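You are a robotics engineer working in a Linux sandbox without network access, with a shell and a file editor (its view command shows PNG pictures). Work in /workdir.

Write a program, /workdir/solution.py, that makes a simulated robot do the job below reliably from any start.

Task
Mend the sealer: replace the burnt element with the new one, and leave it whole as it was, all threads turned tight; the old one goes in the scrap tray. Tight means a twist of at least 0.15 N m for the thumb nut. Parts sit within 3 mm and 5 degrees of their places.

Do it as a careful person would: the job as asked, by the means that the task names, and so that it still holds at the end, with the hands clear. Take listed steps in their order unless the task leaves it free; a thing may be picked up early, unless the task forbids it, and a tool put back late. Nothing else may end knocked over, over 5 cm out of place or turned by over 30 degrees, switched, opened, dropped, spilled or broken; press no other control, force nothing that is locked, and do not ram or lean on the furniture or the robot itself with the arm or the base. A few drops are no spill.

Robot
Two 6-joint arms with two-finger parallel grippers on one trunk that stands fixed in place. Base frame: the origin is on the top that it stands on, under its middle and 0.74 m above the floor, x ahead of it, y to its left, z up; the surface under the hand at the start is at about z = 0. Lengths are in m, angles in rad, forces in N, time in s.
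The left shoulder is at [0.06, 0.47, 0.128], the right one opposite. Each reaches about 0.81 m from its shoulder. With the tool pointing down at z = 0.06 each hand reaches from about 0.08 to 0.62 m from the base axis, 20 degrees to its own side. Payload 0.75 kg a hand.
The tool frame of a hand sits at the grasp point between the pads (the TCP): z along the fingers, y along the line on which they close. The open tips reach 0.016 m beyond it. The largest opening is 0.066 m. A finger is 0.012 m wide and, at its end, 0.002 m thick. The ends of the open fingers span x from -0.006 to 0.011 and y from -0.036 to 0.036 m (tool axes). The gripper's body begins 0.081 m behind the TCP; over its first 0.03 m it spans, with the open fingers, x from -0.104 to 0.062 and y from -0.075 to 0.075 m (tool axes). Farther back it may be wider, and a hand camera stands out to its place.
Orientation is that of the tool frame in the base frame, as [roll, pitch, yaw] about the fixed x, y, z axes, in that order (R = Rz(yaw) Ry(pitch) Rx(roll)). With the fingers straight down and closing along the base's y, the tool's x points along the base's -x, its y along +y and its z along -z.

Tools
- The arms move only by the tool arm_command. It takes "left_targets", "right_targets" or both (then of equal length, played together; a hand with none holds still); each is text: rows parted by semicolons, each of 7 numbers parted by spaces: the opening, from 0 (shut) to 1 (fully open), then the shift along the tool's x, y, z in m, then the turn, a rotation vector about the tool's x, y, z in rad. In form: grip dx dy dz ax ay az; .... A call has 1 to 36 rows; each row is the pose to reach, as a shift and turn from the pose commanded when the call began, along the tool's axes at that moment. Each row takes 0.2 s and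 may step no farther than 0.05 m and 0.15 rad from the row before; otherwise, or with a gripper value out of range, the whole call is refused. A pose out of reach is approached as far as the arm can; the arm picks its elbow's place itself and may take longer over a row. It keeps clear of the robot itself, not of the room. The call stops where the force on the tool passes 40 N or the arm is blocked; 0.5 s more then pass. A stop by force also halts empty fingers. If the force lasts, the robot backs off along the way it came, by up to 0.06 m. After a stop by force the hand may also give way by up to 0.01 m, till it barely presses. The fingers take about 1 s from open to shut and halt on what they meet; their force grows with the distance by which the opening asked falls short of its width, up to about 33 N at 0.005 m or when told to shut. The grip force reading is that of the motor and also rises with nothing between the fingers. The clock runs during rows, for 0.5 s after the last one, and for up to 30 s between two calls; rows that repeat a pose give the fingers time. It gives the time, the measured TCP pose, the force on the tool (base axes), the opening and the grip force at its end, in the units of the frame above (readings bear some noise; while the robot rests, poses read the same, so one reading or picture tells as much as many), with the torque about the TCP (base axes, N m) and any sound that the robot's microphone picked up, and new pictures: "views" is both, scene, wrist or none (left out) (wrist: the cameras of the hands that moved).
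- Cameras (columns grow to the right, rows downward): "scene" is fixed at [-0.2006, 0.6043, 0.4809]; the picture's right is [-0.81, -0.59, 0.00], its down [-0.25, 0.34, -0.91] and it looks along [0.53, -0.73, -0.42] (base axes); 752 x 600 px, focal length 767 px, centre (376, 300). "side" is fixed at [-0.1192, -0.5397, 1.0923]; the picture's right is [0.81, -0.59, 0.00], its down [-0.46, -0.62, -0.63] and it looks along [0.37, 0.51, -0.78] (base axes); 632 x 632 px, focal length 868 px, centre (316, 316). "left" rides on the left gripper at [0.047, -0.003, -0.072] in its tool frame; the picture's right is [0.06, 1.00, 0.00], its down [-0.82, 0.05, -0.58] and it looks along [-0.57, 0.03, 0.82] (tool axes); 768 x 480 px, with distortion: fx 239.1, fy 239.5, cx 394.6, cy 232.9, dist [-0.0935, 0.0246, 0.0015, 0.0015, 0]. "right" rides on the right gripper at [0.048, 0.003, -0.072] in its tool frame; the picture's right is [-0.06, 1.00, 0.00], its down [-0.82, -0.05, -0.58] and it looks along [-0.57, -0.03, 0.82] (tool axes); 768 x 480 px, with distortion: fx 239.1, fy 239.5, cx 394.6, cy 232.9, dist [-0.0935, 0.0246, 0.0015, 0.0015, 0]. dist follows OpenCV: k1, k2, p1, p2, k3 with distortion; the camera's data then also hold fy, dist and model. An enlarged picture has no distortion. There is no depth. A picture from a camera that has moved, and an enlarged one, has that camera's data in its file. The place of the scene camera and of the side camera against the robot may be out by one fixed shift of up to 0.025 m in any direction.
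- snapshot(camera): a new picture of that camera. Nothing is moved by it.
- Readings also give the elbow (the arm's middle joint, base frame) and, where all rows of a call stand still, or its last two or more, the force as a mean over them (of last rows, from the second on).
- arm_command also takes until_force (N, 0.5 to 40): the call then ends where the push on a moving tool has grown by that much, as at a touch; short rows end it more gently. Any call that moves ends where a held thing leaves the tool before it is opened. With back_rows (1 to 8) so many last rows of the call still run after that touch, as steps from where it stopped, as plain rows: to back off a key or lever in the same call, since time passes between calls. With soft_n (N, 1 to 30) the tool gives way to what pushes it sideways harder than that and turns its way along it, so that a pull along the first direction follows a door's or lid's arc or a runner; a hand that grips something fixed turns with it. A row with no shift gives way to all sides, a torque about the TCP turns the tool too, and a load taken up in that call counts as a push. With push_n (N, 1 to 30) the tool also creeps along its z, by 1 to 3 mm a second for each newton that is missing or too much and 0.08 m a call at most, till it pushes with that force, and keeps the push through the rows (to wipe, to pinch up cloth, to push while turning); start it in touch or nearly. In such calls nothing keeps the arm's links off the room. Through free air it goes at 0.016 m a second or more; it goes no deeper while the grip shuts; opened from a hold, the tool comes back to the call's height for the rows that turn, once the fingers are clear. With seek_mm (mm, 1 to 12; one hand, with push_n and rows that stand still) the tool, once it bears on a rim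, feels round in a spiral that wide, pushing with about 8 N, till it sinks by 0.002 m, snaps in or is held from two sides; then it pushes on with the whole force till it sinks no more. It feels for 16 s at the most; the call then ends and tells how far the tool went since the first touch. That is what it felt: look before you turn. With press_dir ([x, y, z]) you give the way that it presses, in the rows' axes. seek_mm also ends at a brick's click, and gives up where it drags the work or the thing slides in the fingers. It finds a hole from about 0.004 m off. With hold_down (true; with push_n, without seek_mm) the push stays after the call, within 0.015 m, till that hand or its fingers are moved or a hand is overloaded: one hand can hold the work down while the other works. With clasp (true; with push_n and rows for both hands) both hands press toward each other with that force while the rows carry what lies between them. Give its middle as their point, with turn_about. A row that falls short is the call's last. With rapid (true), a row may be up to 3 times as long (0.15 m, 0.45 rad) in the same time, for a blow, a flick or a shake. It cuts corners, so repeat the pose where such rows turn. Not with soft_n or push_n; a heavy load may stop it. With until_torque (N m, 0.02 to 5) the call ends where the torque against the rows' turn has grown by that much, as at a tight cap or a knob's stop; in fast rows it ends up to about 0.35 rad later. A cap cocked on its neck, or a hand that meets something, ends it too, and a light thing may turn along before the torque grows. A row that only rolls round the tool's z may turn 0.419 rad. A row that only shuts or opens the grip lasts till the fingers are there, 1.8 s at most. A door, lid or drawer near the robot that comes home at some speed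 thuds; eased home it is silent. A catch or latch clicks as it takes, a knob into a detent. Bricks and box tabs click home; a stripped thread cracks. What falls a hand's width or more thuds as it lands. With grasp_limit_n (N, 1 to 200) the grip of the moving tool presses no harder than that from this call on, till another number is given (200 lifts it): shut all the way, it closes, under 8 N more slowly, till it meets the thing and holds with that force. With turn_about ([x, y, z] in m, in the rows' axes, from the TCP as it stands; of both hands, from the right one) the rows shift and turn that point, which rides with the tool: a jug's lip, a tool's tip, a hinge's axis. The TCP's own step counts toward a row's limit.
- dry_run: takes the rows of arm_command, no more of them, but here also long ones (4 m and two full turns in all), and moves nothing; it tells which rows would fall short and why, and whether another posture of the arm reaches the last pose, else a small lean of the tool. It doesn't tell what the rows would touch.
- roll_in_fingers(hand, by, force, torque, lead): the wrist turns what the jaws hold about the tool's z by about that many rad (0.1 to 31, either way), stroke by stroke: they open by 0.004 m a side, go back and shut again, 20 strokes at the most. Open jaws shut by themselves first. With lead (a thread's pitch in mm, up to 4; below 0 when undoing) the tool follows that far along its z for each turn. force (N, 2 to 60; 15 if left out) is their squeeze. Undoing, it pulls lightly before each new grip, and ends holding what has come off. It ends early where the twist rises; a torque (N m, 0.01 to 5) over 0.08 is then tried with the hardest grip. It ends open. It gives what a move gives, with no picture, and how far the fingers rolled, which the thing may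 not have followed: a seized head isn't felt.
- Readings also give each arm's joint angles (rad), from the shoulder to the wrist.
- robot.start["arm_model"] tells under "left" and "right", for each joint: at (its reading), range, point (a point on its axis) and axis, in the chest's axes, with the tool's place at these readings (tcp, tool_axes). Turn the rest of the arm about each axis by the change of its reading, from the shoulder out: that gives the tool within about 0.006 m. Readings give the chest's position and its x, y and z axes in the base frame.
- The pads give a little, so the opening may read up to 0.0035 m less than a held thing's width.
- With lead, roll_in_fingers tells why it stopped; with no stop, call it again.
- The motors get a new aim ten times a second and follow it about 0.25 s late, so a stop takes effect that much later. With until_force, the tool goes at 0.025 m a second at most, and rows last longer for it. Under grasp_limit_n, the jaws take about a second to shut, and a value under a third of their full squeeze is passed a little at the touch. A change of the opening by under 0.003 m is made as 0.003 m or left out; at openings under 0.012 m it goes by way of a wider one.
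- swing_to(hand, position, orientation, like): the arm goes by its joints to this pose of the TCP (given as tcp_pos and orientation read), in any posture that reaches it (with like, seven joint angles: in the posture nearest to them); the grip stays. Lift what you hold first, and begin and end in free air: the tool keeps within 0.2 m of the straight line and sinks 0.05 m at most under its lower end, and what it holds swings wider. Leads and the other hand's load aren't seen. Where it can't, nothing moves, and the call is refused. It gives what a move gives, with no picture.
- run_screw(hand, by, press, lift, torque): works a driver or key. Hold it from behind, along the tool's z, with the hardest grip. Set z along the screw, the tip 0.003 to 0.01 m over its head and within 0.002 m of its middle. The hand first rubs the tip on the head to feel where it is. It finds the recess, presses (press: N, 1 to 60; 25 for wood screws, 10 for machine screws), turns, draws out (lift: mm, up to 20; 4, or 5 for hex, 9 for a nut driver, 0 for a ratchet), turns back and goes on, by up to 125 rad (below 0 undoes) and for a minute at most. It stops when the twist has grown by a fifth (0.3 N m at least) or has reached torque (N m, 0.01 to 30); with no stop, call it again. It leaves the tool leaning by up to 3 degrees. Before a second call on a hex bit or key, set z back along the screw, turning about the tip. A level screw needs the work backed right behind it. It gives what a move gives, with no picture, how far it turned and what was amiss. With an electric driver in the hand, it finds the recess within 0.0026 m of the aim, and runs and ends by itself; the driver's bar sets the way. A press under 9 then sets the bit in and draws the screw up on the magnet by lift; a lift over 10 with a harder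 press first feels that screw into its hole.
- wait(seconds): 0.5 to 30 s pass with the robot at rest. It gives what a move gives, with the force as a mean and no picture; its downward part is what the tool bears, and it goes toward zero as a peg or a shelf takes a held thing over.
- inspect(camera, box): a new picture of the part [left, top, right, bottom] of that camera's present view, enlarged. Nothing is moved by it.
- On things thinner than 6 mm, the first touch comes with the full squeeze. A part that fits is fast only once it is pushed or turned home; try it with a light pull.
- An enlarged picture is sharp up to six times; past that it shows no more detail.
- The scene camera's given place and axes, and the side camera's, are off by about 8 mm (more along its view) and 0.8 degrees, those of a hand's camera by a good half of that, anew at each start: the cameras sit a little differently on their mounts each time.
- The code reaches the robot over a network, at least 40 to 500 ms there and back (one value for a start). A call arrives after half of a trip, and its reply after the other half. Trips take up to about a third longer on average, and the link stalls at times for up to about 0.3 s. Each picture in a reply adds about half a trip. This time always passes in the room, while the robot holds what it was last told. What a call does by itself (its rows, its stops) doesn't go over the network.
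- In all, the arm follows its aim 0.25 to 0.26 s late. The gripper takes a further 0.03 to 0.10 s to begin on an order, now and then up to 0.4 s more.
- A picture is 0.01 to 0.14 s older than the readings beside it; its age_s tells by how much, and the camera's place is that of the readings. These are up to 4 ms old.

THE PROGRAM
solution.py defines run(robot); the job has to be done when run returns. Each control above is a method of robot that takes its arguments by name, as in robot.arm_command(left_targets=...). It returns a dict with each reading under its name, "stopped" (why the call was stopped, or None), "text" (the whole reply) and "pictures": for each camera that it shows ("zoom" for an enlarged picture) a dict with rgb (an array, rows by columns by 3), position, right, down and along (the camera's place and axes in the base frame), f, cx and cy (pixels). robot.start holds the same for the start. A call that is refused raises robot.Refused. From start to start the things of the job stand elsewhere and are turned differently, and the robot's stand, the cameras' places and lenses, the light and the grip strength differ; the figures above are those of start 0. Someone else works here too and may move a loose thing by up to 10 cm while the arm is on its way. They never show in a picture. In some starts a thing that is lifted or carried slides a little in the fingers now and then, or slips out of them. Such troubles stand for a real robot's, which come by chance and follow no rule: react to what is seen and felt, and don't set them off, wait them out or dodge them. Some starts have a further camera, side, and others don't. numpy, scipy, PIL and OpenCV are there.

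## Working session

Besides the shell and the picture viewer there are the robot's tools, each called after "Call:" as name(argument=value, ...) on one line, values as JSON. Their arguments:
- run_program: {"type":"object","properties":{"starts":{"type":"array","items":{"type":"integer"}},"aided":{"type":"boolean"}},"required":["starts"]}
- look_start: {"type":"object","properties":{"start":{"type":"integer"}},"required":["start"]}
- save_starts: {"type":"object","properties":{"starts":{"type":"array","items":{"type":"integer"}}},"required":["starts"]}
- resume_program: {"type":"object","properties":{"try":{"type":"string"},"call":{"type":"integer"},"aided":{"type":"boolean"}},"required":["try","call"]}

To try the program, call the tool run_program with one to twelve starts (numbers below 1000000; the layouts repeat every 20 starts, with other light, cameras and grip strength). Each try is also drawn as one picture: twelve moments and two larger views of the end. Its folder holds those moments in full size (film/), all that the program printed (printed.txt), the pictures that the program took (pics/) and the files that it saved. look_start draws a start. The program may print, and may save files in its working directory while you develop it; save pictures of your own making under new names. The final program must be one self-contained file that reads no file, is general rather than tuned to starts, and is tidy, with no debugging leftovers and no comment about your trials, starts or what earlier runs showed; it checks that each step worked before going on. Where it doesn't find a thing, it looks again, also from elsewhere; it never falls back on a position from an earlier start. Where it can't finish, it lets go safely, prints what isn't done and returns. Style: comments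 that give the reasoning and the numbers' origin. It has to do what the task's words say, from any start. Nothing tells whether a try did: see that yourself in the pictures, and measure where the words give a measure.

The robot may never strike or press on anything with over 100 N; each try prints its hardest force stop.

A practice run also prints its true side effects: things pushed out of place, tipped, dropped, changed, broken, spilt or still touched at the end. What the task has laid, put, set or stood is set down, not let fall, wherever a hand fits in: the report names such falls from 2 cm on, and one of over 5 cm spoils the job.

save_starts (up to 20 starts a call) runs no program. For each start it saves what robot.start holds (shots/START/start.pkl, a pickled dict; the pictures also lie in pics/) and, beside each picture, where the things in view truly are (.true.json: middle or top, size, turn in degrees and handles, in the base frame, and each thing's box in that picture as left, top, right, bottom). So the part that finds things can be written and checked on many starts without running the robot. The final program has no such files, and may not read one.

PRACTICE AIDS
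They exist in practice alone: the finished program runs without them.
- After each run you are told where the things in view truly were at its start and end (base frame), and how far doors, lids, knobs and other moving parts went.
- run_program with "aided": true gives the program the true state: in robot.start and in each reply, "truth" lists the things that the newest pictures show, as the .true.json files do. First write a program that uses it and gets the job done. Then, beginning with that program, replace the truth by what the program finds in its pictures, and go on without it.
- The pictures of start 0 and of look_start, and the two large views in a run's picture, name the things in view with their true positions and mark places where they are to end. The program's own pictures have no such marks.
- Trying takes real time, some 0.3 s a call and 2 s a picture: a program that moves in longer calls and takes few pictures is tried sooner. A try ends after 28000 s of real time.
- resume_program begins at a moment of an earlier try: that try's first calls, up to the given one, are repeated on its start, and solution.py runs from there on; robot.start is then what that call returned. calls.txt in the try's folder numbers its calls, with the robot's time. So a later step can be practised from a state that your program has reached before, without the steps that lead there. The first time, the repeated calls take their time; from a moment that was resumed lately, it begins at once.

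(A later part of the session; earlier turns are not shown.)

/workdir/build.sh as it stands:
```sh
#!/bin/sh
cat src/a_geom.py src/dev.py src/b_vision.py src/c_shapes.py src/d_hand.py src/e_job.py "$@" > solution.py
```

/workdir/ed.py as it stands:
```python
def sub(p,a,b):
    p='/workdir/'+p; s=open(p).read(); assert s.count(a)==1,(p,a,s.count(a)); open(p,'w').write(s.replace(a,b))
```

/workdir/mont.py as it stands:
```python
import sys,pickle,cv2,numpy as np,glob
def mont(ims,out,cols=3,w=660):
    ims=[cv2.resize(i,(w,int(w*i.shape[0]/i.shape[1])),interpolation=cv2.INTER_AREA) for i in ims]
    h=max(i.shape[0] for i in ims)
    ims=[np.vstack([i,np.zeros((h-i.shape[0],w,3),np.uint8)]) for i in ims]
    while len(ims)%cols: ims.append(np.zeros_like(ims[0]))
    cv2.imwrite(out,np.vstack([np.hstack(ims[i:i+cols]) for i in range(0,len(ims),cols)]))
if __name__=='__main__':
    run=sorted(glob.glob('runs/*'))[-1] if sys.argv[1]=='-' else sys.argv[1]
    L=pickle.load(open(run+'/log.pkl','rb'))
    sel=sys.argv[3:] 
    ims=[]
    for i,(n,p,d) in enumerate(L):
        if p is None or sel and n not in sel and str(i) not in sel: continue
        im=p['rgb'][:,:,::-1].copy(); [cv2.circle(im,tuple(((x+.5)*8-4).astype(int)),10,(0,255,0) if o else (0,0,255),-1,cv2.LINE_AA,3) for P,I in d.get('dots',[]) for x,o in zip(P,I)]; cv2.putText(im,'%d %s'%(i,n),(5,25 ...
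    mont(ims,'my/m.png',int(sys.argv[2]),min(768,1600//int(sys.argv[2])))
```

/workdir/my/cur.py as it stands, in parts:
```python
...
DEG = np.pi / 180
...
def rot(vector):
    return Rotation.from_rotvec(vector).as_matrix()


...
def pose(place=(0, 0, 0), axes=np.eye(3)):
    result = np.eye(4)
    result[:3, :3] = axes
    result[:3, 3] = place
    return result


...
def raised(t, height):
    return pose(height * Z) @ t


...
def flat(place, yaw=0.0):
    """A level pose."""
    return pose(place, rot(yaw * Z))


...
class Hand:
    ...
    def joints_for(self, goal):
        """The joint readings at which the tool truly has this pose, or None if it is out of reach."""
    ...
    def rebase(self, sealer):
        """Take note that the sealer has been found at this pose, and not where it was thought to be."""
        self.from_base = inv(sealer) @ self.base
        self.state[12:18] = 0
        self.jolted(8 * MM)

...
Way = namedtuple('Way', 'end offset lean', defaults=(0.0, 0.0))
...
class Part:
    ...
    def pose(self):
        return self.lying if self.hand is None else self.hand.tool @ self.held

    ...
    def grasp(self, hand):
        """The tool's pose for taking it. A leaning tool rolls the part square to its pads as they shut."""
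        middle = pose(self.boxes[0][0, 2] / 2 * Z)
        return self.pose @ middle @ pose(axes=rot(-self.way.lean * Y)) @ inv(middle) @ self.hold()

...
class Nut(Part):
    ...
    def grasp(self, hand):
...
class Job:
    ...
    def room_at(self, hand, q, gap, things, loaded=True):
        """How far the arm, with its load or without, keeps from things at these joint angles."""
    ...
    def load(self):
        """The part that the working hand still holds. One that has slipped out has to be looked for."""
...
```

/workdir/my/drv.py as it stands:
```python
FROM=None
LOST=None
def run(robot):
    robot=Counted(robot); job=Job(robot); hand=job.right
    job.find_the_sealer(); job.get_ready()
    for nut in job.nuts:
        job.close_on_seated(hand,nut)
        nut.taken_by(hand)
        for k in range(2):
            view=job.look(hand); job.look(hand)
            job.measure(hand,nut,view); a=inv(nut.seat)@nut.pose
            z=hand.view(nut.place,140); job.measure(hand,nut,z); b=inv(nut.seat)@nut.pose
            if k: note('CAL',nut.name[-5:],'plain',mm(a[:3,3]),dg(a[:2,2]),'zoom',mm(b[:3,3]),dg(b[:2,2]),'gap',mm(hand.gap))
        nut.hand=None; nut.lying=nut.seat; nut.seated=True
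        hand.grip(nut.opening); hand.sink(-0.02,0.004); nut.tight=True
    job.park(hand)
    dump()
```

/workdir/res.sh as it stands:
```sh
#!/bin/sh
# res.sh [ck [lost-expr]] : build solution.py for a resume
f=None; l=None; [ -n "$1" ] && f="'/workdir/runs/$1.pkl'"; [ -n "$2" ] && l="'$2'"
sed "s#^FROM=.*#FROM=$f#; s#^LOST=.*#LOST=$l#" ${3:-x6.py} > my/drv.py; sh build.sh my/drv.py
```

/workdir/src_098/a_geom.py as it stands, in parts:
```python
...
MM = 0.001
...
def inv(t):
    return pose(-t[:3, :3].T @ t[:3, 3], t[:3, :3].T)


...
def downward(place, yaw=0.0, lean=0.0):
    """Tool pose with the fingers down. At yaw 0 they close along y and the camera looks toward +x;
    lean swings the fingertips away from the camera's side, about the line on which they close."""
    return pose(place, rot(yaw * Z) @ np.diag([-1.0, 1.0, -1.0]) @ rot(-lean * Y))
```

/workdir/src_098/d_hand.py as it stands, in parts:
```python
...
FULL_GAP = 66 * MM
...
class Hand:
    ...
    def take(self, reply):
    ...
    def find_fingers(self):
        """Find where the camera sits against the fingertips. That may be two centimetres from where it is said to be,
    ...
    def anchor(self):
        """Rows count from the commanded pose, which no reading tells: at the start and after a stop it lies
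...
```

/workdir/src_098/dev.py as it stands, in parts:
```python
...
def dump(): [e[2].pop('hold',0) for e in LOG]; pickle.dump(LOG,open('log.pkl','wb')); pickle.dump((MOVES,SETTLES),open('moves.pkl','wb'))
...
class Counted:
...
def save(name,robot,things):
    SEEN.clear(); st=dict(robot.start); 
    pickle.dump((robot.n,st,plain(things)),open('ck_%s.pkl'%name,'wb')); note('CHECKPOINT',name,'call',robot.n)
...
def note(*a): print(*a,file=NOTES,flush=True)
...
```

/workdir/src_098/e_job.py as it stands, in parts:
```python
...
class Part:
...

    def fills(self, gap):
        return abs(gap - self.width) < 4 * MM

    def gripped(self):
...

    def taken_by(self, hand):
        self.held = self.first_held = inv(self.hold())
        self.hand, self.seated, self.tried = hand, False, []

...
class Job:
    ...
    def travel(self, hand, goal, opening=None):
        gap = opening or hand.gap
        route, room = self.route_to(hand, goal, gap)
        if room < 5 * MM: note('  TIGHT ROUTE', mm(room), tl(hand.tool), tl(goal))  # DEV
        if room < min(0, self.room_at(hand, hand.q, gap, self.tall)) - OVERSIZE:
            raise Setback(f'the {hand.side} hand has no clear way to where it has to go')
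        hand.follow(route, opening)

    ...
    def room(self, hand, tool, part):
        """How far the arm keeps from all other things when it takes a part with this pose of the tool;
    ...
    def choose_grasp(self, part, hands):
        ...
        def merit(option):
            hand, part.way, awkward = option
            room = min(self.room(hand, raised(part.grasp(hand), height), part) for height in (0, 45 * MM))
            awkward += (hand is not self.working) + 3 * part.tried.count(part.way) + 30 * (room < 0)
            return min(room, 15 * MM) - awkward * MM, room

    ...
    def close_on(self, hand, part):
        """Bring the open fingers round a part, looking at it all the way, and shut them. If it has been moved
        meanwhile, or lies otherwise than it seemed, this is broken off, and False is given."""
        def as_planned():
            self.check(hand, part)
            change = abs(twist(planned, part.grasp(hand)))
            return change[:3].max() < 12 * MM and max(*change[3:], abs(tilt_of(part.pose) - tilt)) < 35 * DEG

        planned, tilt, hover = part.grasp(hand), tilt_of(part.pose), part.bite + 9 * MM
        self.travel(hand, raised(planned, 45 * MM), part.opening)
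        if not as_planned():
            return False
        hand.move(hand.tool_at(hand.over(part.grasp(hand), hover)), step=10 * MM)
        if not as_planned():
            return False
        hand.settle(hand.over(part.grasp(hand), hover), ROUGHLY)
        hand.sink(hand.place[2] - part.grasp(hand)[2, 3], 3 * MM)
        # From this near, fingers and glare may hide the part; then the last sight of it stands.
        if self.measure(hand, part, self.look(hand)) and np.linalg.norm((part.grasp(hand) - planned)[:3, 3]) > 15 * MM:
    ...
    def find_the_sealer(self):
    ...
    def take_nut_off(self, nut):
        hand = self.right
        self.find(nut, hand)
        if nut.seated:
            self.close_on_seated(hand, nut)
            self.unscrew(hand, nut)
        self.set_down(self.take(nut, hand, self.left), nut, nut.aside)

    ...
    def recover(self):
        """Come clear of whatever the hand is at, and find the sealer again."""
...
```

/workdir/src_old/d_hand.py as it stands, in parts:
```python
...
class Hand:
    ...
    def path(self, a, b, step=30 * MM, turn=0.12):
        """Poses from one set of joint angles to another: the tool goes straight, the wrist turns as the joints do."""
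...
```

View /workdir/my/m.png

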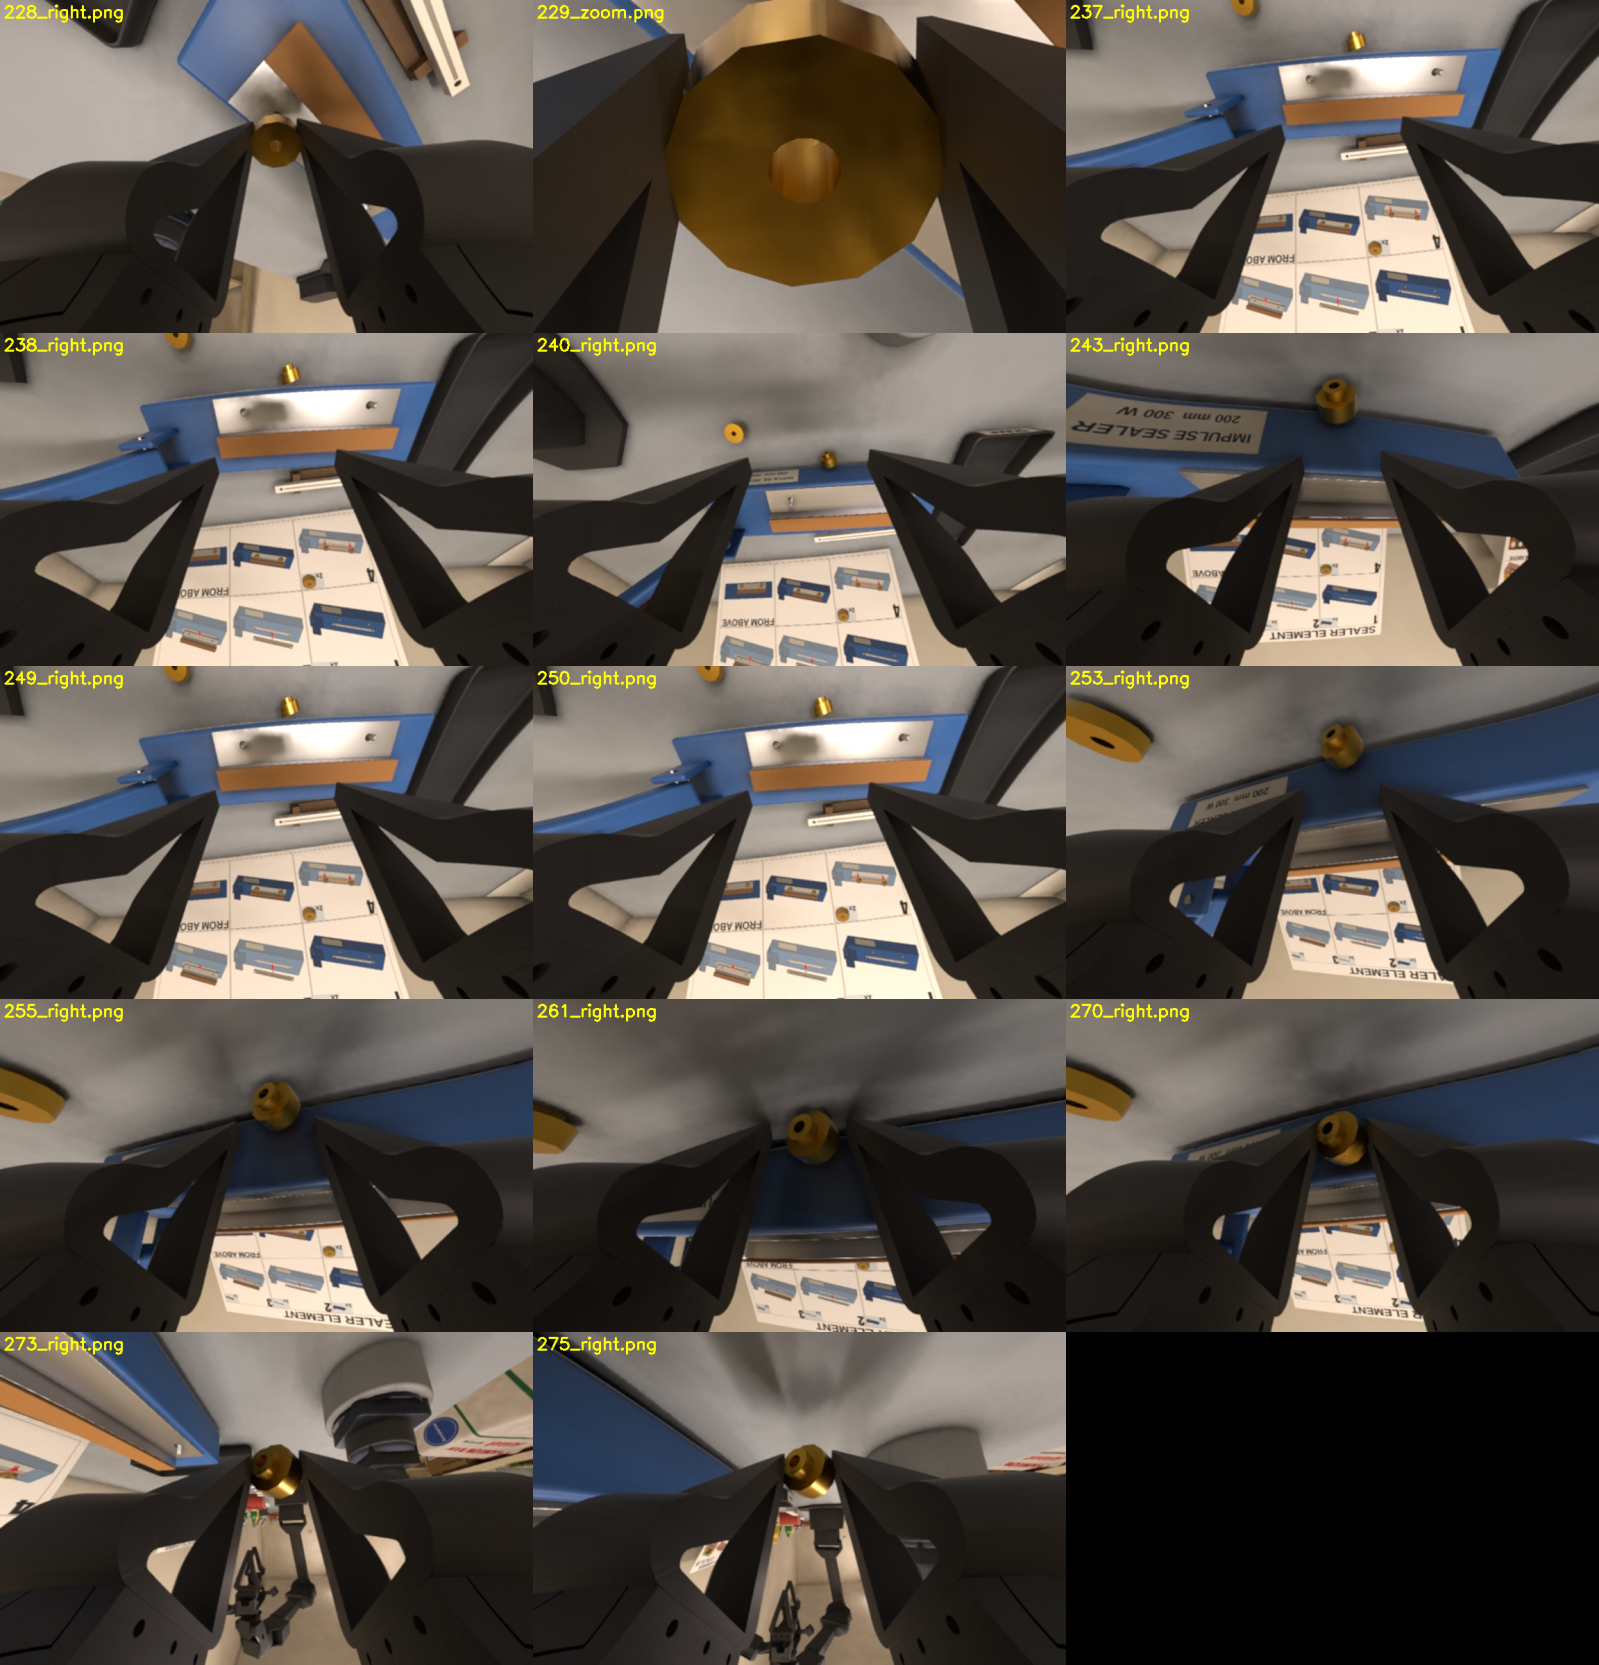

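```bash
cd /workdir && cat runs/098_start1317/pics/243_right.json; echo; cat runs/098_start1317/pics/253_right.json; echo; cat runs/098_start1317/pics/255_right.json;echo; cat runs/098_start1317/pics/261_right.json; echo; ls runs/098_start1317/film; python final.py my/cur.py > /dev/null; cat > t62.py <<'E'
import sys,pickle; sys.path.insert(0,'my')
from cur import *
class R: pass
r=R(); r.start=pickle.load(open('shots/17/start.pkl','rb'))
job=Job(r); h=job.right
for hand in (job.left,job.right): hand.rebase(flat([0.247,-0.065,0]))
job.trunk.pose=h.base; job.working=h
nut=job.nuts[1]; job.nuts[0].lying=job.nuts[0].aside
nut.seated=False; nut.level=None
nut.lying=pose([-0.068,0.0,0.0],rot(np.pi*X))
for end in np.arange(-5,7,0.5):
  for lean in (-35,0,20,30):
    nut.way=Way(end,0.0,lean*DEG)
    out=[]
    for hh in (0,0.022,0.045):
        q=h.joints_for(raised(nut.grasp(h),hh))
        if q is None: out.append(None); continue
        rs={t.name:h and job.room_at(h,q,nut.opening,[t],False) for t in job.things if t is not nut and t.seen}
        k=min(rs,key=rs.get); out.append((k,round(rs[k]*1e3,1)))
    if all(out) and min(o[1] for o in out)>-8: print(end,lean,out)
E
python t62.py
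```

```text
{"position": [0.1038, -0.0961, 0.1128], "right": [-0.1525, 0.9866, 0.0579], "down": [0.4429, 0.0158, 0.8964], "along": [0.8835, 0.1625, -0.4394], "f": 239.1, "cx": 394.6, "cy": 232.9, "fy": 239.5, "dist": [-0.0935, 0.0246, 0.0015, 0.0015, 0], "model": "radial", "age_s": 0.117}
{"position": [0.1031, -0.0637, 0.1075], "right": [0.2864, 0.9573, 0.0396], "down": [0.4367, -0.1673, 0.8839], "along": [0.8528, -0.2359, -0.466], "f": 239.1, "cx": 394.6, "cy": 232.9, "fy": 239.5, "dist": [-0.0935, 0.0246, 0.0015, 0.0015, 0], "model": "radial", "age_s": 0.115}
{"position": [0.1031, -0.062, 0.0843], "right": [0.2907, 0.9561, 0.038], "down": [0.431, -0.1663, 0.8869], "along": [0.8543, -0.2413, -0.4604], "f": 239.1, "cx": 394.6, "cy": 232.9, "fy": 239.5, "dist": [-0.0935, 0.0246, 0.0015, 0.0015, 0], "model": "radial", "age_s": 0.114}
{"position": [0.102, -0.0628, 0.063], "right": [0.2851, 0.9579, 0.0326], "down": [0.435, -0.1597, 0.8862], "along": [0.8541, -0.2385, -0.4622], "f": 239.1, "cx": 394.6, "cy": 232.9, "fy": 239.5, "dist": [-0.0935, 0.0246, 0.0015, 0.0015, 0], "model": "radial", "age_s": 0.12}
00_0s.png
01_50s.png
02_88s.png
03_145s.png
04_238s.png
05_335s.png
06_520s.png
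07_685s.png
08_845s.png
09_1044s.png
10_1219s.png
11_1471s.png
-4.0 20 [('sealer', np.float64(-6.2)), ('sealer', np.float64(-4.1)), ('sealer', np.float64(-1.3))]
-4.0 30 [('sealer', np.float64(-2.1)), ('sealer', np.float64(-2.1)), ('sealer', np.float64(-2.1))]
-3.5 0 [('cover', np.float64(-3.7)), ('cover', np.float64(-3.4)), ('sealer', np.float64(1.9))]
-3.5 20 [('sealer', np.float64(-0.1)), ('sealer', np.float64(1.6)), ('sealer', np.float64(3.4))]
-3.5 30 [('sealer', np.float64(4.7)), ('sealer', np.float64(5.2)), ('sealer', np.float64(3.3))]
-3.0 0 [('sealer', np.float64(-6.5)), ('sealer', np.float64(-0.9)), ('sealer', np.float64(6.7))]
-3.0 20 [('sealer', np.float64(8.4)), ('sealer', np.float64(8.8)), ('sealer', np.float64(8.5))]
-3.0 30 [('sealer', np.float64(7.3)), ('sealer', np.float64(12.6)), ('sealer', np.float64(8.3))]
-2.5 0 [('sealer', np.float64(-5.2)), ('sealer', np.float64(-3.4)), ('sealer', np.float64(1.1))]
-2.5 20 [('sealer', np.float64(-0.9)), ('sealer', np.float64(0.8)), ('sealer', np.float64(2.6))]
-2.5 30 [('sealer', np.float64(4.4)), ('sealer', np.float64(4.8)), ('sealer', np.float64(2.5))]
-2.0 20 [('cover', np.float64(-5.0)), ('sealer', np.float64(-2.0)), ('sealer', np.float64(-1.3))]
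-2.0 30 [('sealer', np.float64(-2.1)), ('sealer', np.float64(-2.1)), ('sealer', np.float64(-2.1))]
3.0 0 [('sealer', np.float64(-3.5)), ('sealer', np.float64(1.0)), ('sealer', np.float64(5.3))]
4.0 -35 [('sealer', np.float64(-4.8)), ('sealer', np.float64(-5.5)), ('sealer', np.float64(-4.2))]
```

```bash
cd /workdir && cat > solution.py <<'E'
from PIL import Image
def run(robot):
    print(robot.start['text'][:1500])
    for cam in ('scene','side','right'):
        try:
            Image.fromarray(robot.snapshot(camera=cam)['pictures'][cam]['rgb']).save(f'at_{cam}.png')
        except Exception as e: print(cam,e)
E
```

```text
(no output)
```

Call:
resume_program(try="098_start1317", call=204, aided=true)

```text
start 1317: the program ran to its end; ended at 425 s after 3 calls; force stops 1, the hardest at 50 N; side effects: none; picture: runs/099_start1317/film.png
truly, at the start (base frame, m): new element middle [0.336, -0.011, 0.021], turned -86.0 degrees; element cover middle [0.228, -0.065, 0.067], turned -90.0 degrees; thumb nut middle [0.213, 0.005, 0.07], turned -90.0 degrees; thumb nut middle [0.213, -0.135, 0.07], turned -90.0 degrees; burnt element middle [0.247, -0.065, 0.069], turned -90.0 degrees; scrap top [0.277, 0.175, 0.004], turned -90.0 degrees; spare sealer arm middle [0.247, -0.35, 0.25], turned to 125.0 degrees (shut 0.0, open 125.0); spare sealer middle [0.241, -0.09, 0.056], turned -90.0 degrees; leaflet middle [0.528, -0.137, 0.133], turned -85.0 degrees; element rest middle [0.336, -0.011, 0.008], turned -86.0 degrees; scrap tray middle [0.277, 0.175, 0.013], turned -90.0 degrees; refill bottle middle [0.362, 0.465, 0.07], turned -121.0 degrees; refill bottle middle [0.277, 0.465, 0.07], turned -168.0 degrees; bottle cap middle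 [0.187, 0.405, 0.011], turned 90.0 degrees
truly, at the end (base frame, m): new element middle [0.336, -0.011, 0.021], turned -86.0 degrees; element cover middle [0.228, -0.066, 0.067], turned -90.0 degrees; thumb nut middle [0.178, -0.08, 0.012], turned 108.0 degrees; thumb nut middle [0.129, -0.206, 0.009], turned -69.0 degrees; burnt element middle [0.246, -0.065, 0.069], turned -90.0 degrees; scrap top [0.277, 0.175, 0.004], turned -90.0 degrees; spare sealer middle [0.24, -0.09, 0.056], turned -90.0 degrees; element rest middle [0.336, -0.011, 0.008], turned -86.0 degrees; scrap tray middle [0.277, 0.175, 0.013], turned -90.0 degrees; bottle cap middle [0.187, 0.405, 0.011], turned 90.0 degrees; refill bottle middle [0.277, 0.465, 0.07], turned -168.0 degrees; bottle cap middle [0.187, 0.465, 0.011], turned 90.0 degrees; refill bottle middle [0.362, 0.465, 0.07], turned -121.0 degrees; spare sealer arm middle [0.247, -0.35, 0.25], turned to 125.0 degrees (shut 0.0, open 125.0); bottle cap middle [0.187, 0.525, 0.011], turned 90.0 degrees; leaflet middle [0.528, -0.137, 0.133], turned -85.0 degrees
truly, parts that move: spare sealer arm turns from 0 (shut) to 125 (open) degrees: 125 at the start, 125 to 125 on the way, 125 at the end
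time: 422.4
left_tcp_pos: [0.171, 0.2491, 0.2212]
left_orientation: [-3.135, 0.002, -3.136]
left_wrist_force: [-0.4, 0.2, -0.1]
left_ft_torque: [-0.04, 0.01, -0.02]
left_finger_gap: 0.066
left_grip_force: 0.0
left_joint angles: [1.103, -0.374, 0.0, 1.972, 0.002, 1.536, 1.108]
left_elbow: [0.0361, 0.518, 0.429]
right_tcp_pos: [0.1745, -0.0796, 0.0724]
right_orientation: [3.094, 0.527, -2.904]
right_wrist_force: [-0.1, -4.1, -1.7]
right_ft_torque: [0.2, -0.03, 0.15]
right_finger_gap: 0.0422
right_grip_force: 0.1
right_joint angles: [1.517, 0.171, 0.0, 1.997, -0.654, 0.873, 1.67]
right_elbow: [0.0659, -0.3601, 0.413]
right joints allow a turn about the tool's z of: [1.396, -4.712]
chest position: [0.0001, -0.0002, 0.1281]
chest axes: [[1.0, 0.0, 0.0], [0.0, 1.0, 0.0], [0.0, 0.0, 1.0]]
stops so far: 1, the hardest at 50 N
stopped in row 4 (right hand): the force on the tool passed its limit at 50 N (the readings are from after the stop); the commanded pose is now the measured one
```

```bash
cd /workdir && cp solution_098.py solution.py; d=$(ls -d runs/099*); ls $d; python - <<E
import cv2,glob
from mont import mont
mont([cv2.imread(p) for p in sorted(glob.glob('$d/at_*.png'))],'my/m.png',2,790)
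E
```

```text
at_right.png
at_scene.png
at_side.png
calls.txt
film
film.png
pics
printed.txt
solution.py
```

View /workdir/my/m.png

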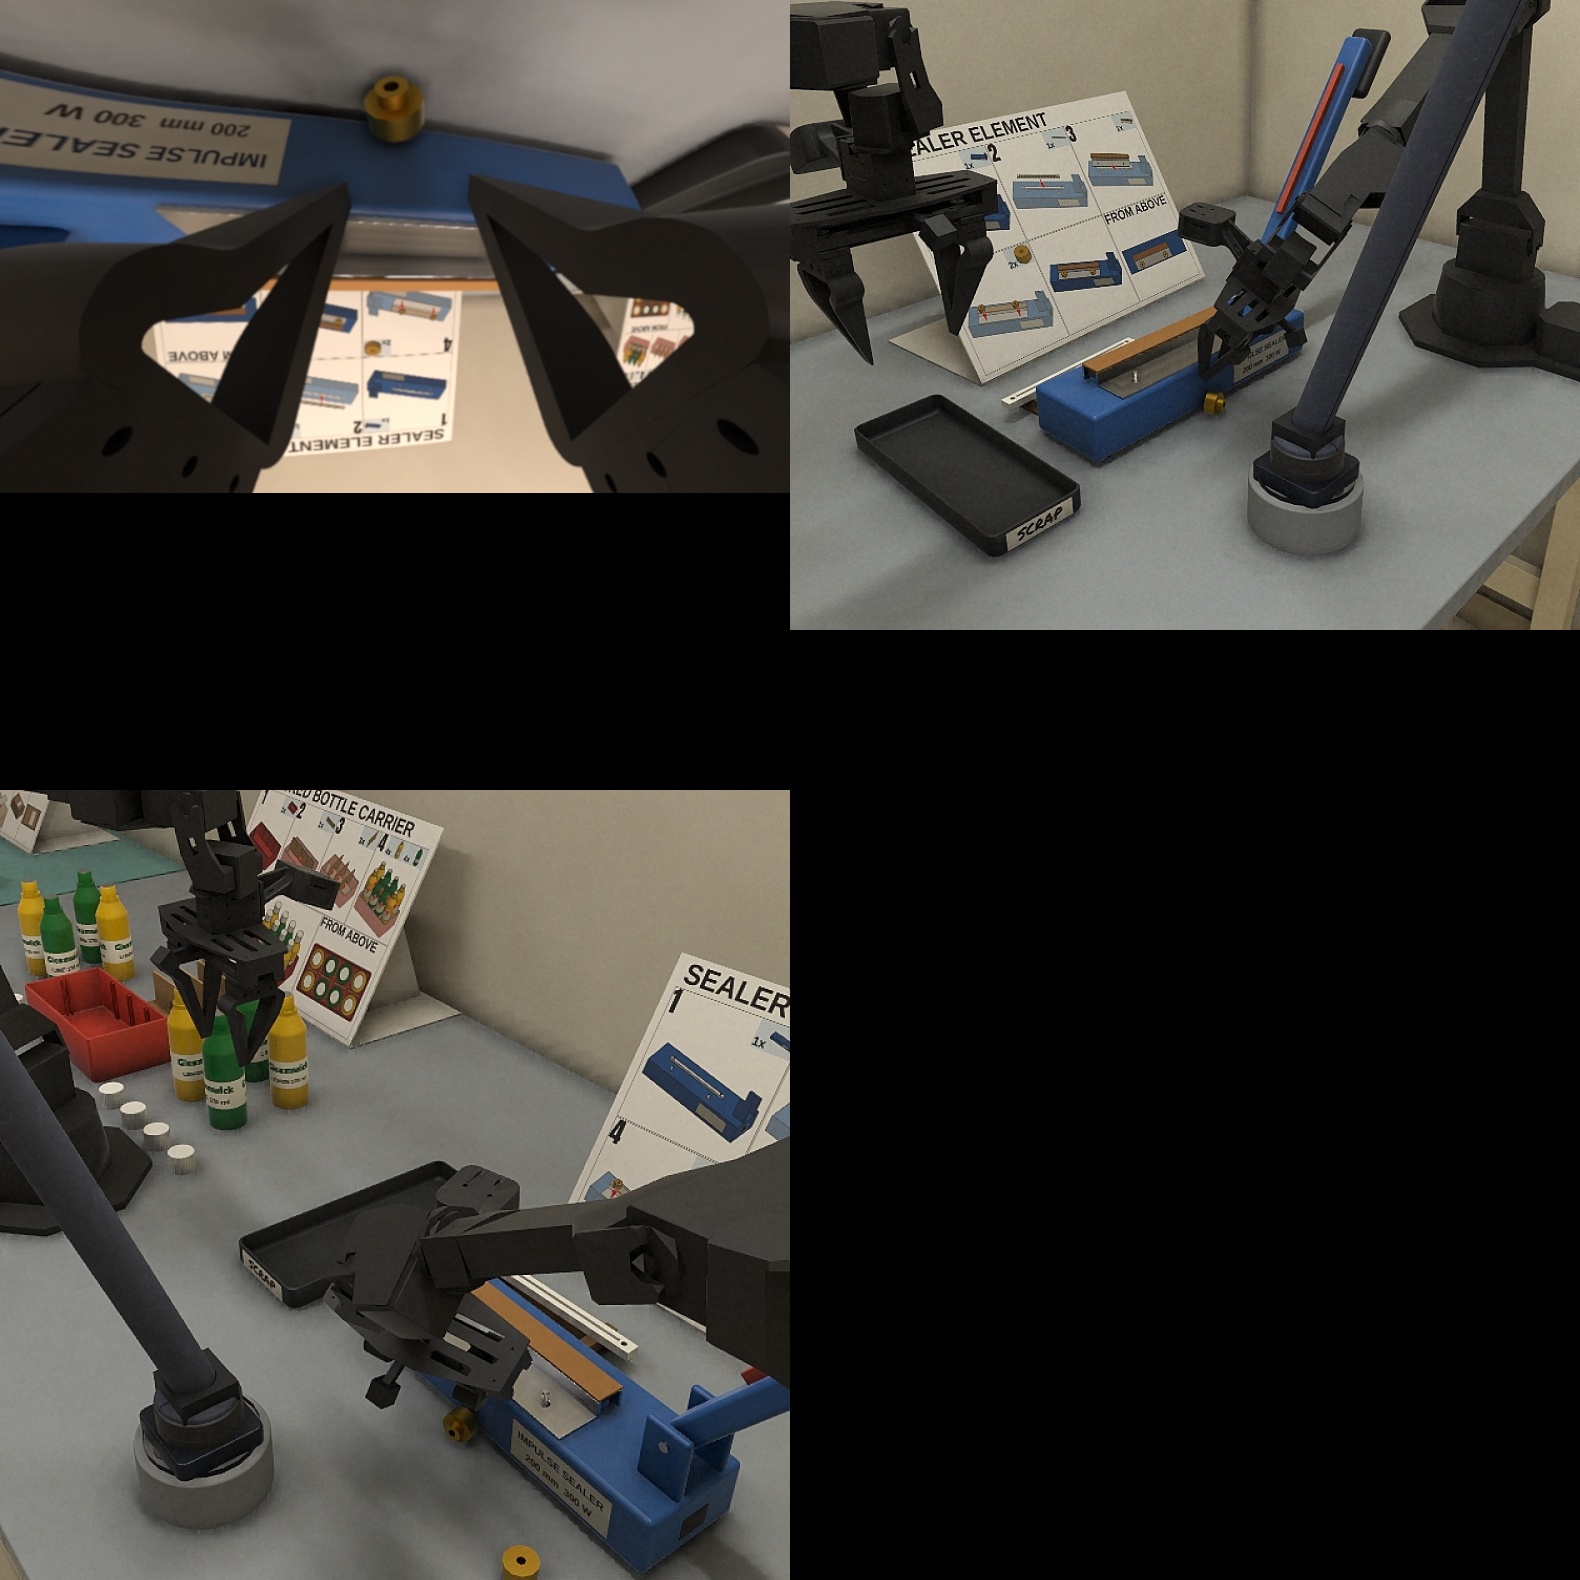

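```bash
cd /workdir && cat > my/e.py <<'E'
from ed import sub
sub('src/e_job.py','''    def fills(self, gap):
        return abs(gap - self.width) < 4 * MM
''','''    def approach(self, grasp):
        """The tool's pose from which it takes a close look before a grasp."""
        return raised(grasp, 45 * MM)

    def fills(self, gap):
        return abs(gap - self.width) < 4 * MM
''')
sub('src/e_job.py','''    def taken_by(self, hand):
        held = inv(hand.tool) @ self.pose
''','''    def approach(self, grasp):
        """Along the fingers: coming straight down by the sealer's side, their tips could land on its edge."""
        return grasp @ pose(-45 * MM * Z)

    def taken_by(self, hand):
        held = inv(hand.tool) @ self.pose
''')
sub('src/e_job.py','''            room = min(self.room(hand, raised(part.grasp(hand), height), part) for height in (0, 45 * MM))
''','''            room = min(self.room(hand, tool, part) for tool in (part.grasp(hand), part.approach(part.grasp(hand))))
''')
sub('src/e_job.py','''        self.travel(hand, raised(planned, 45 * MM), part.opening)
''','''        self.travel(hand, part.approach(planned), part.opening)
''')
E
PYTHONPATH=. python my/e.py; cat x6.py; cat src/dev.py | head -100; cat build.sh
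```

```text
FROM=None
LOST=None
LAST=99
new_element_edges=burnt_element_edges=None
def shim(job,robot):
    if not hasattr(job,'rest'):
        new=Job(robot)
        for o,n in zip(job.loose,new.loose):
            n.__dict__.update({k:v for k,v in o.__dict__.items() if k in ('hand','held','first_held','lying','level','seen','seated','tight')})
        new.left,new.right,new.working=job.left,job.right,job.working
        job.__dict__=new.__dict__; job.trunk.pose=job.right.from_base
    if LOST:
        h=job.working; h.take(robot.wait(seconds=.5)); h.commanded,h.anchored,h.opening=h.read,False,0
        p=eval(LOST); p.seen=p.seated=False; p.level=None; job.recover()
def run(robot):
    k=0
    if FROM: robot,(job,k)=load(FROM,robot); shim(job,robot); k+=(k>=2 and ('/040_' in FROM or '/042_' in FROM))
    else: robot=Counted(robot); job=Job(robot)
    steps=job.steps()
    try:
        for i in range(k,min(LAST,len(steps))):
            what,step=steps[i]; note('=====',what,'pic',len(LOG))
            for attempt in range(6):
                try:
                    if attempt: job.recover()
                    step(); break
                except (Setback,robot.Refused) as e:
                    print('SETBACK',what,':',str(e)[:90],'call',robot.n); note('SETBACK',e,'call',robot.n)
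                    keep('scene',robot.snapshot(camera='scene')['pictures']['scene'],{})
            else:
                job.give_up(); print('NOT DONE',what); return
            save(str(i+1),robot,[job,i+1])
        print('DONE')
    finally: dump()
import pickle
np.set_printoptions(precision=4,suppress=True,linewidth=170)
LOG=[]; MOVES=[]; SETTLES=[]
def keep(name,pic,d,**kw): LOG.append((name,pic,dict({k:v for k,v in d.items() if k not in ('pictures','text')},**kw)))
def dump(): [e[2].pop('hold',0) for e in LOG]; pickle.dump(LOG,open('log.pkl','wb')); pickle.dump((MOVES,SETTLES),open('moves.pkl','wb'))
def mm(v): return '['+' '.join('%.1f'%x for x in np.ravel(v)*1e3)+']'
def dg(v): return '['+' '.join('%.1f'%x for x in np.degrees(np.ravel(v)))+']'
def ps(t): return mm(t[:3,3])+dg(rotvec(t[:3,:3]))
def tl(t): return mm(t[:3,3])+dg(t[:2,2])
def overlay(fit,view,im=None,scale=1):
    if im is None: im=cv2.resize(view.rgb[:,:,::-1].astype(np.uint8),None,fx=scale,fy=scale,interpolation=cv2.INTER_CUBIC)
    sightings,error,limit,seen=fit.dev; k=0
    for s in sightings:
        n=len(s[1])
        if s[0] is view and id(view) in seen:
            edges,ins,st=seen[id(view)]; inl=np.zeros(len(ins),bool); inl[np.where(st)[0]]=(abs(error)<limit)[k:k+n]
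            for p,o,i in zip(view.pixels(apply(fit.pose,edges.points)),ins,inl):
                if o: cv2.circle(im,tuple(((p+.5)*scale*8-4).astype(int)),8,(0,255,0) if i else (0,0,255),-1,cv2.LINE_AA,3)
        k+=n
    return im
def residuals(fit):
    sightings,error,limit,seen=fit.dev; names=np.concatenate([seen[id(s[0])][0].names[seen[id(s[0])][2]] for s in sightings])
    return ' '.join('%s %.1f'%(k,np.median(error[names==k])) for k in sorted(set(names)))
class Counted:
    def __init__(s,r,n=0): s.r,s.n,s.start,s.Refused,s.truth=r,n,r.start,r.Refused,{t['name']:t for t in r.start.get('truth',[])}
    def __getattr__(s,k):
        f=getattr(s.r,k)
        def g(**kw):
            s.n+=1; d=f(**kw)
            s.truth.update({t['name']:t for t in d.get('truth',[]) or []}); s.last=d
            if d.get('truth'): s.nuts=[t for t in d['truth'] if t['name']=='thumb nut']
            if 'sound' in d.get('text','') or 'heard' in d.get('text',''): note('SOUND',[l for l in d['text'].split('\n') if 'sound' in l or 'heard' in l])
            return d
        return g
def plain(o):
    if isinstance(o,Counted): return ('@robot',)
    if isinstance(o,(Fit,View)): return None
    if type(o).__name__=='Way': return ('@way',tuple(o))
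    if isinstance(o,dict): return {k:plain(v) for k,v in o.items()}
    if type(o) is list: return [plain(v) for v in o]
    if callable(o) and getattr(o,'__name__',None) in globals(): return ('@fn',o.__name__)
    if type(o).__module__==Counted.__module__ and hasattr(o,'__dict__') and not callable(o):
        if id(o) in SEEN: return ('@ref',id(o))
        SEEN.add(id(o)); return ('@obj',type(o).__name__,id(o),plain(o.__dict__))
    return o
def revive(o,robot,refs):
    if type(o) is tuple and o and type(o[0]) is str:
        if o[0]=='@robot': return robot
        if o[0]=='@way': return Way(*o[1])
        if o[0]=='@fn': return globals()[o[1]]
        if o[0]=='@ref': return refs[o[1]]
        if o[0]=='@obj':
            c=globals()[o[1]]; x=refs[o[2]]=c.__new__(c); x.__dict__.update(revive(o[3],robot,refs)); return x
    if isinstance(o,dict): return {k:revive(v,robot,refs) for k,v in o.items()}
    if type(o) is list: return [revive(v,robot,refs) for v in o]
    return o
SEEN=set()
def save(name,robot,things):
    SEEN.clear(); st=dict(robot.start); 
    pickle.dump((robot.n,st,plain(things)),open('ck_%s.pkl'%name,'wb')); note('CHECKPOINT',name,'call',robot.n)
def load(path,robot):
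    n,st,things=pickle.load(open(path,'rb')); r=Counted(robot,n); r.start=st
    return r,revive(things,r,{})

NOTES=open('notes.txt','w')
def note(*a): print(*a,file=NOTES,flush=True)
detail=note
def shown(name,view,hand,fit):
    key=id(view)
    if not (LOG and LOG[-1][2].get('key')==key):
        LOG.append(('',view.picture,dict(key=key,camera=view.camera,dots=[],hold=view)))
        if len(LOG)>1: LOG[-2][2].pop('hold',None)
    d=LOG[-1][2]; LOG[-1]=((LOG[-1][0]+' '+name).strip(),LOG[-1][1],d)
    if hand: d.update(tool=hand.tool,gap=hand.gap,q=hand.q)
    sightings,error,limit,seen=fit.dev
    if id(view) in seen:
        edges,ins,st=seen[id(view)]
        if len(error)==st.sum():
            inl=np.zeros(len(ins),bool); inl[np.where(st)[0]]=abs(error)<limit
            P=fit.pose
            d['dots'].append((view.pixels(apply(P,edges.points))[ins],inl[ins]))
def truth_of(robot,part):
    T=getattr(robot,'truth',{}); n={'cover':'element cover'}.get(part.name,part.name)
    if 'nut' in n: n='thumb nut'
    if n not in T or 'spare sealer' not in T: return ''
    s=T['spare sealer']; S=flat([*s['centre'][:2],0],(s['yaw']+90)*DEG)@pose([.006,.025,0]); t=T[n]
    if 'nut' in n and robot.__dict__.get('nuts'): t=min(robot.nuts,key=lambda t:np.linalg.norm(apply(inv(S),t['centre'])-part.place))
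    return 'TRUE %s top %.0f yaw %.0f tilt %.0f'%(mm(apply(inv(S),t['centre'])[:2]),t['foot_top_z'][1]*1e3,t['yaw']-s['yaw'],t['tilt'])
def sealer_truth(robot):
    s=getattr(robot,'truth',{}).get('spare sealer')
    if not s: return ''
    k=(*s['centre'][:2],s['yaw'],s['tilt'])
    if robot.__dict__.get('was')==k: return ''
    robot.was=k; return 'SEALER AT %s'%str(k)
def watch(hand,route):
    pts=np.concatenate([apply(P,np.linspace([x,b[0,1],z],[x,b[1,1],z],30)) for P,b in ((LEVER_OPEN,LEVER),(np.eye(4),POSTS)) for x in b[:,0] for z in b[:,2]])
    if hand.side=='right' and abs(hand.from_base[0,3])>.05:
        d=[(min(clearance(apply(inv(P),s),b) for P,b in ((LEVER_OPEN,LEVER),(np.eye(4),POSTS))),k,i) for i,q in enumerate(route) if i%2==0 or i==len(route)-1 for k,s in enumerate(hand.solids(q,hand.gap))]
        if min(d)[0]<.010: note('  CLOSE',mm(min(d)[0]),'solid',min(d)[1],'row',min(d)[2],'of',len(route),tl(hand.tool_at(route[min(d)[2]])))
#!/bin/sh
cat src/a_geom.py src/dev.py src/b_vision.py src/c_shapes.py src/d_hand.py src/e_job.py "$@" > solution.py
```

Call:
save_starts(starts=[1317])

```text
shots/1317: start.pkl, pics/000_scene.true.json, pics/000_right.true.json, pics/000_left.true.json, pics/000_side.true.json
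```

```bash
cd /workdir && cat > x21.py <<'E'
FROM=None
LOST=None
def run(robot):
    robot=Counted(robot); robot.start=pickle.load(open('/workdir/shots/1317/start.pkl','rb')); job=Job(robot)
    job.find_the_sealer()
    r=robot.wait(seconds=.5)
    for h in (job.left,job.right): h.take(r); h.commanded=h.read; h.seen_at=h.q
    h=job.working=job.right; h.anchor()
    job.travel(h,downward([-0.14,-0.05,0.2]),FULL_GAP); print(h.find_fingers())
    a,b=job.nuts
    a.lying,a.level,a.seated,a.tight=a.aside,0.018,False,False
    b.seated,b.tight,b.seen,b.dropped,b.level=False,False,False,True,None
    try:
        for attempt in range(5):
            try:
                job.recover(); job.take_nut_off(b); print('OK'); break
            except (Setback,robot.Refused) as e: print('SETBACK',e); note('SETBACK',e)
    finally: dump()
E
./res.sh "" "" x21.py
```

```text
(no output)
```

Call:
resume_program(try="098_start1317", call=199, aided=true)

```text
start 1317: the program ran to its end; ended at 688 s after 127 calls; force stops 0; side effects: none; picture: runs/101_start1317/film.png
truly, at the start (base frame, m): new element middle [0.336, -0.011, 0.021], turned -86.0 degrees; element cover middle [0.228, -0.065, 0.067], turned -90.0 degrees; thumb nut middle [0.213, 0.005, 0.07], turned -90.0 degrees; thumb nut middle [0.213, -0.135, 0.07], turned -90.0 degrees; burnt element middle [0.247, -0.065, 0.069], turned -90.0 degrees; scrap top [0.277, 0.175, 0.004], turned -90.0 degrees; spare sealer arm middle [0.247, -0.35, 0.25], turned to 125.0 degrees (shut 0.0, open 125.0); spare sealer middle [0.241, -0.09, 0.056], turned -90.0 degrees; leaflet middle [0.528, -0.137, 0.133], turned -85.0 degrees; element rest middle [0.336, -0.011, 0.008], turned -86.0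 degrees; scrap tray middle [0.277, 0.175, 0.013], turned -90.0 degrees; refill bottle middle [0.362, 0.465, 0.07], turned -121.0 degrees; refill bottle middle [0.277, 0.465, 0.07], turned -168.0 degrees; bottle cap middle [0.187, 0.405, 0.011], turned 90.0 degrees
truly, at the end (base frame, m): new element middle [0.336, -0.011, 0.021], turned -86.0 degrees; element cover middle [0.228, -0.066, 0.067], turned -90.0 degrees; thumb nut middle [0.083, -0.208, 0.009], turned -114.0 degrees; thumb nut middle [0.129, -0.206, 0.009], turned -69.0 degrees; burnt element middle [0.246, -0.065, 0.069], turned -90.0 degrees; scrap top [0.277, 0.175, 0.004], turned -90.0 degrees; spare sealer middle [0.24, -0.09, 0.056], turned -90.0 degrees; scrap tray middle [0.277, 0.175, 0.013], turned -90.0 degrees; spare sealer arm middle [0.247, -0.35, 0.25], turned to 125.0 degrees (shut 0.0, open 125.0); bottle cap middle [0.187, 0.405, 0.011], turned 90.0 degrees; refill bottle middle [0.277, 0.465, 0.07], turned -168.0 degrees; bottle cap middle [0.187, 0.465, 0.011], turned 90.0 degrees; refill bottle middle [0.362, 0.465, 0.07], turned -121.0 degrees; element rest middle [0.336, -0.011, 0.008], turned -86.0 degrees; bottle cap middle [0.187, 0.525, 0.011], turned 90.0 degrees; refill bottle middle [0.277, 0.55, 0.07], turned 98.0 degrees
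truly, parts that move: spare sealer arm turns from 0 (shut) to 125 (open) degrees: 125 at the start, 125 to 125 on the way, 125 at the end
True
OK
```

```bash
cd /workdir && cp solution_098.py solution.py; grep -v "settle\|anchor" runs/100*/notes.txt | cut -c1-170 | head -70
```

```text
grep: runs/100*/notes.txt: No such file or directory
```

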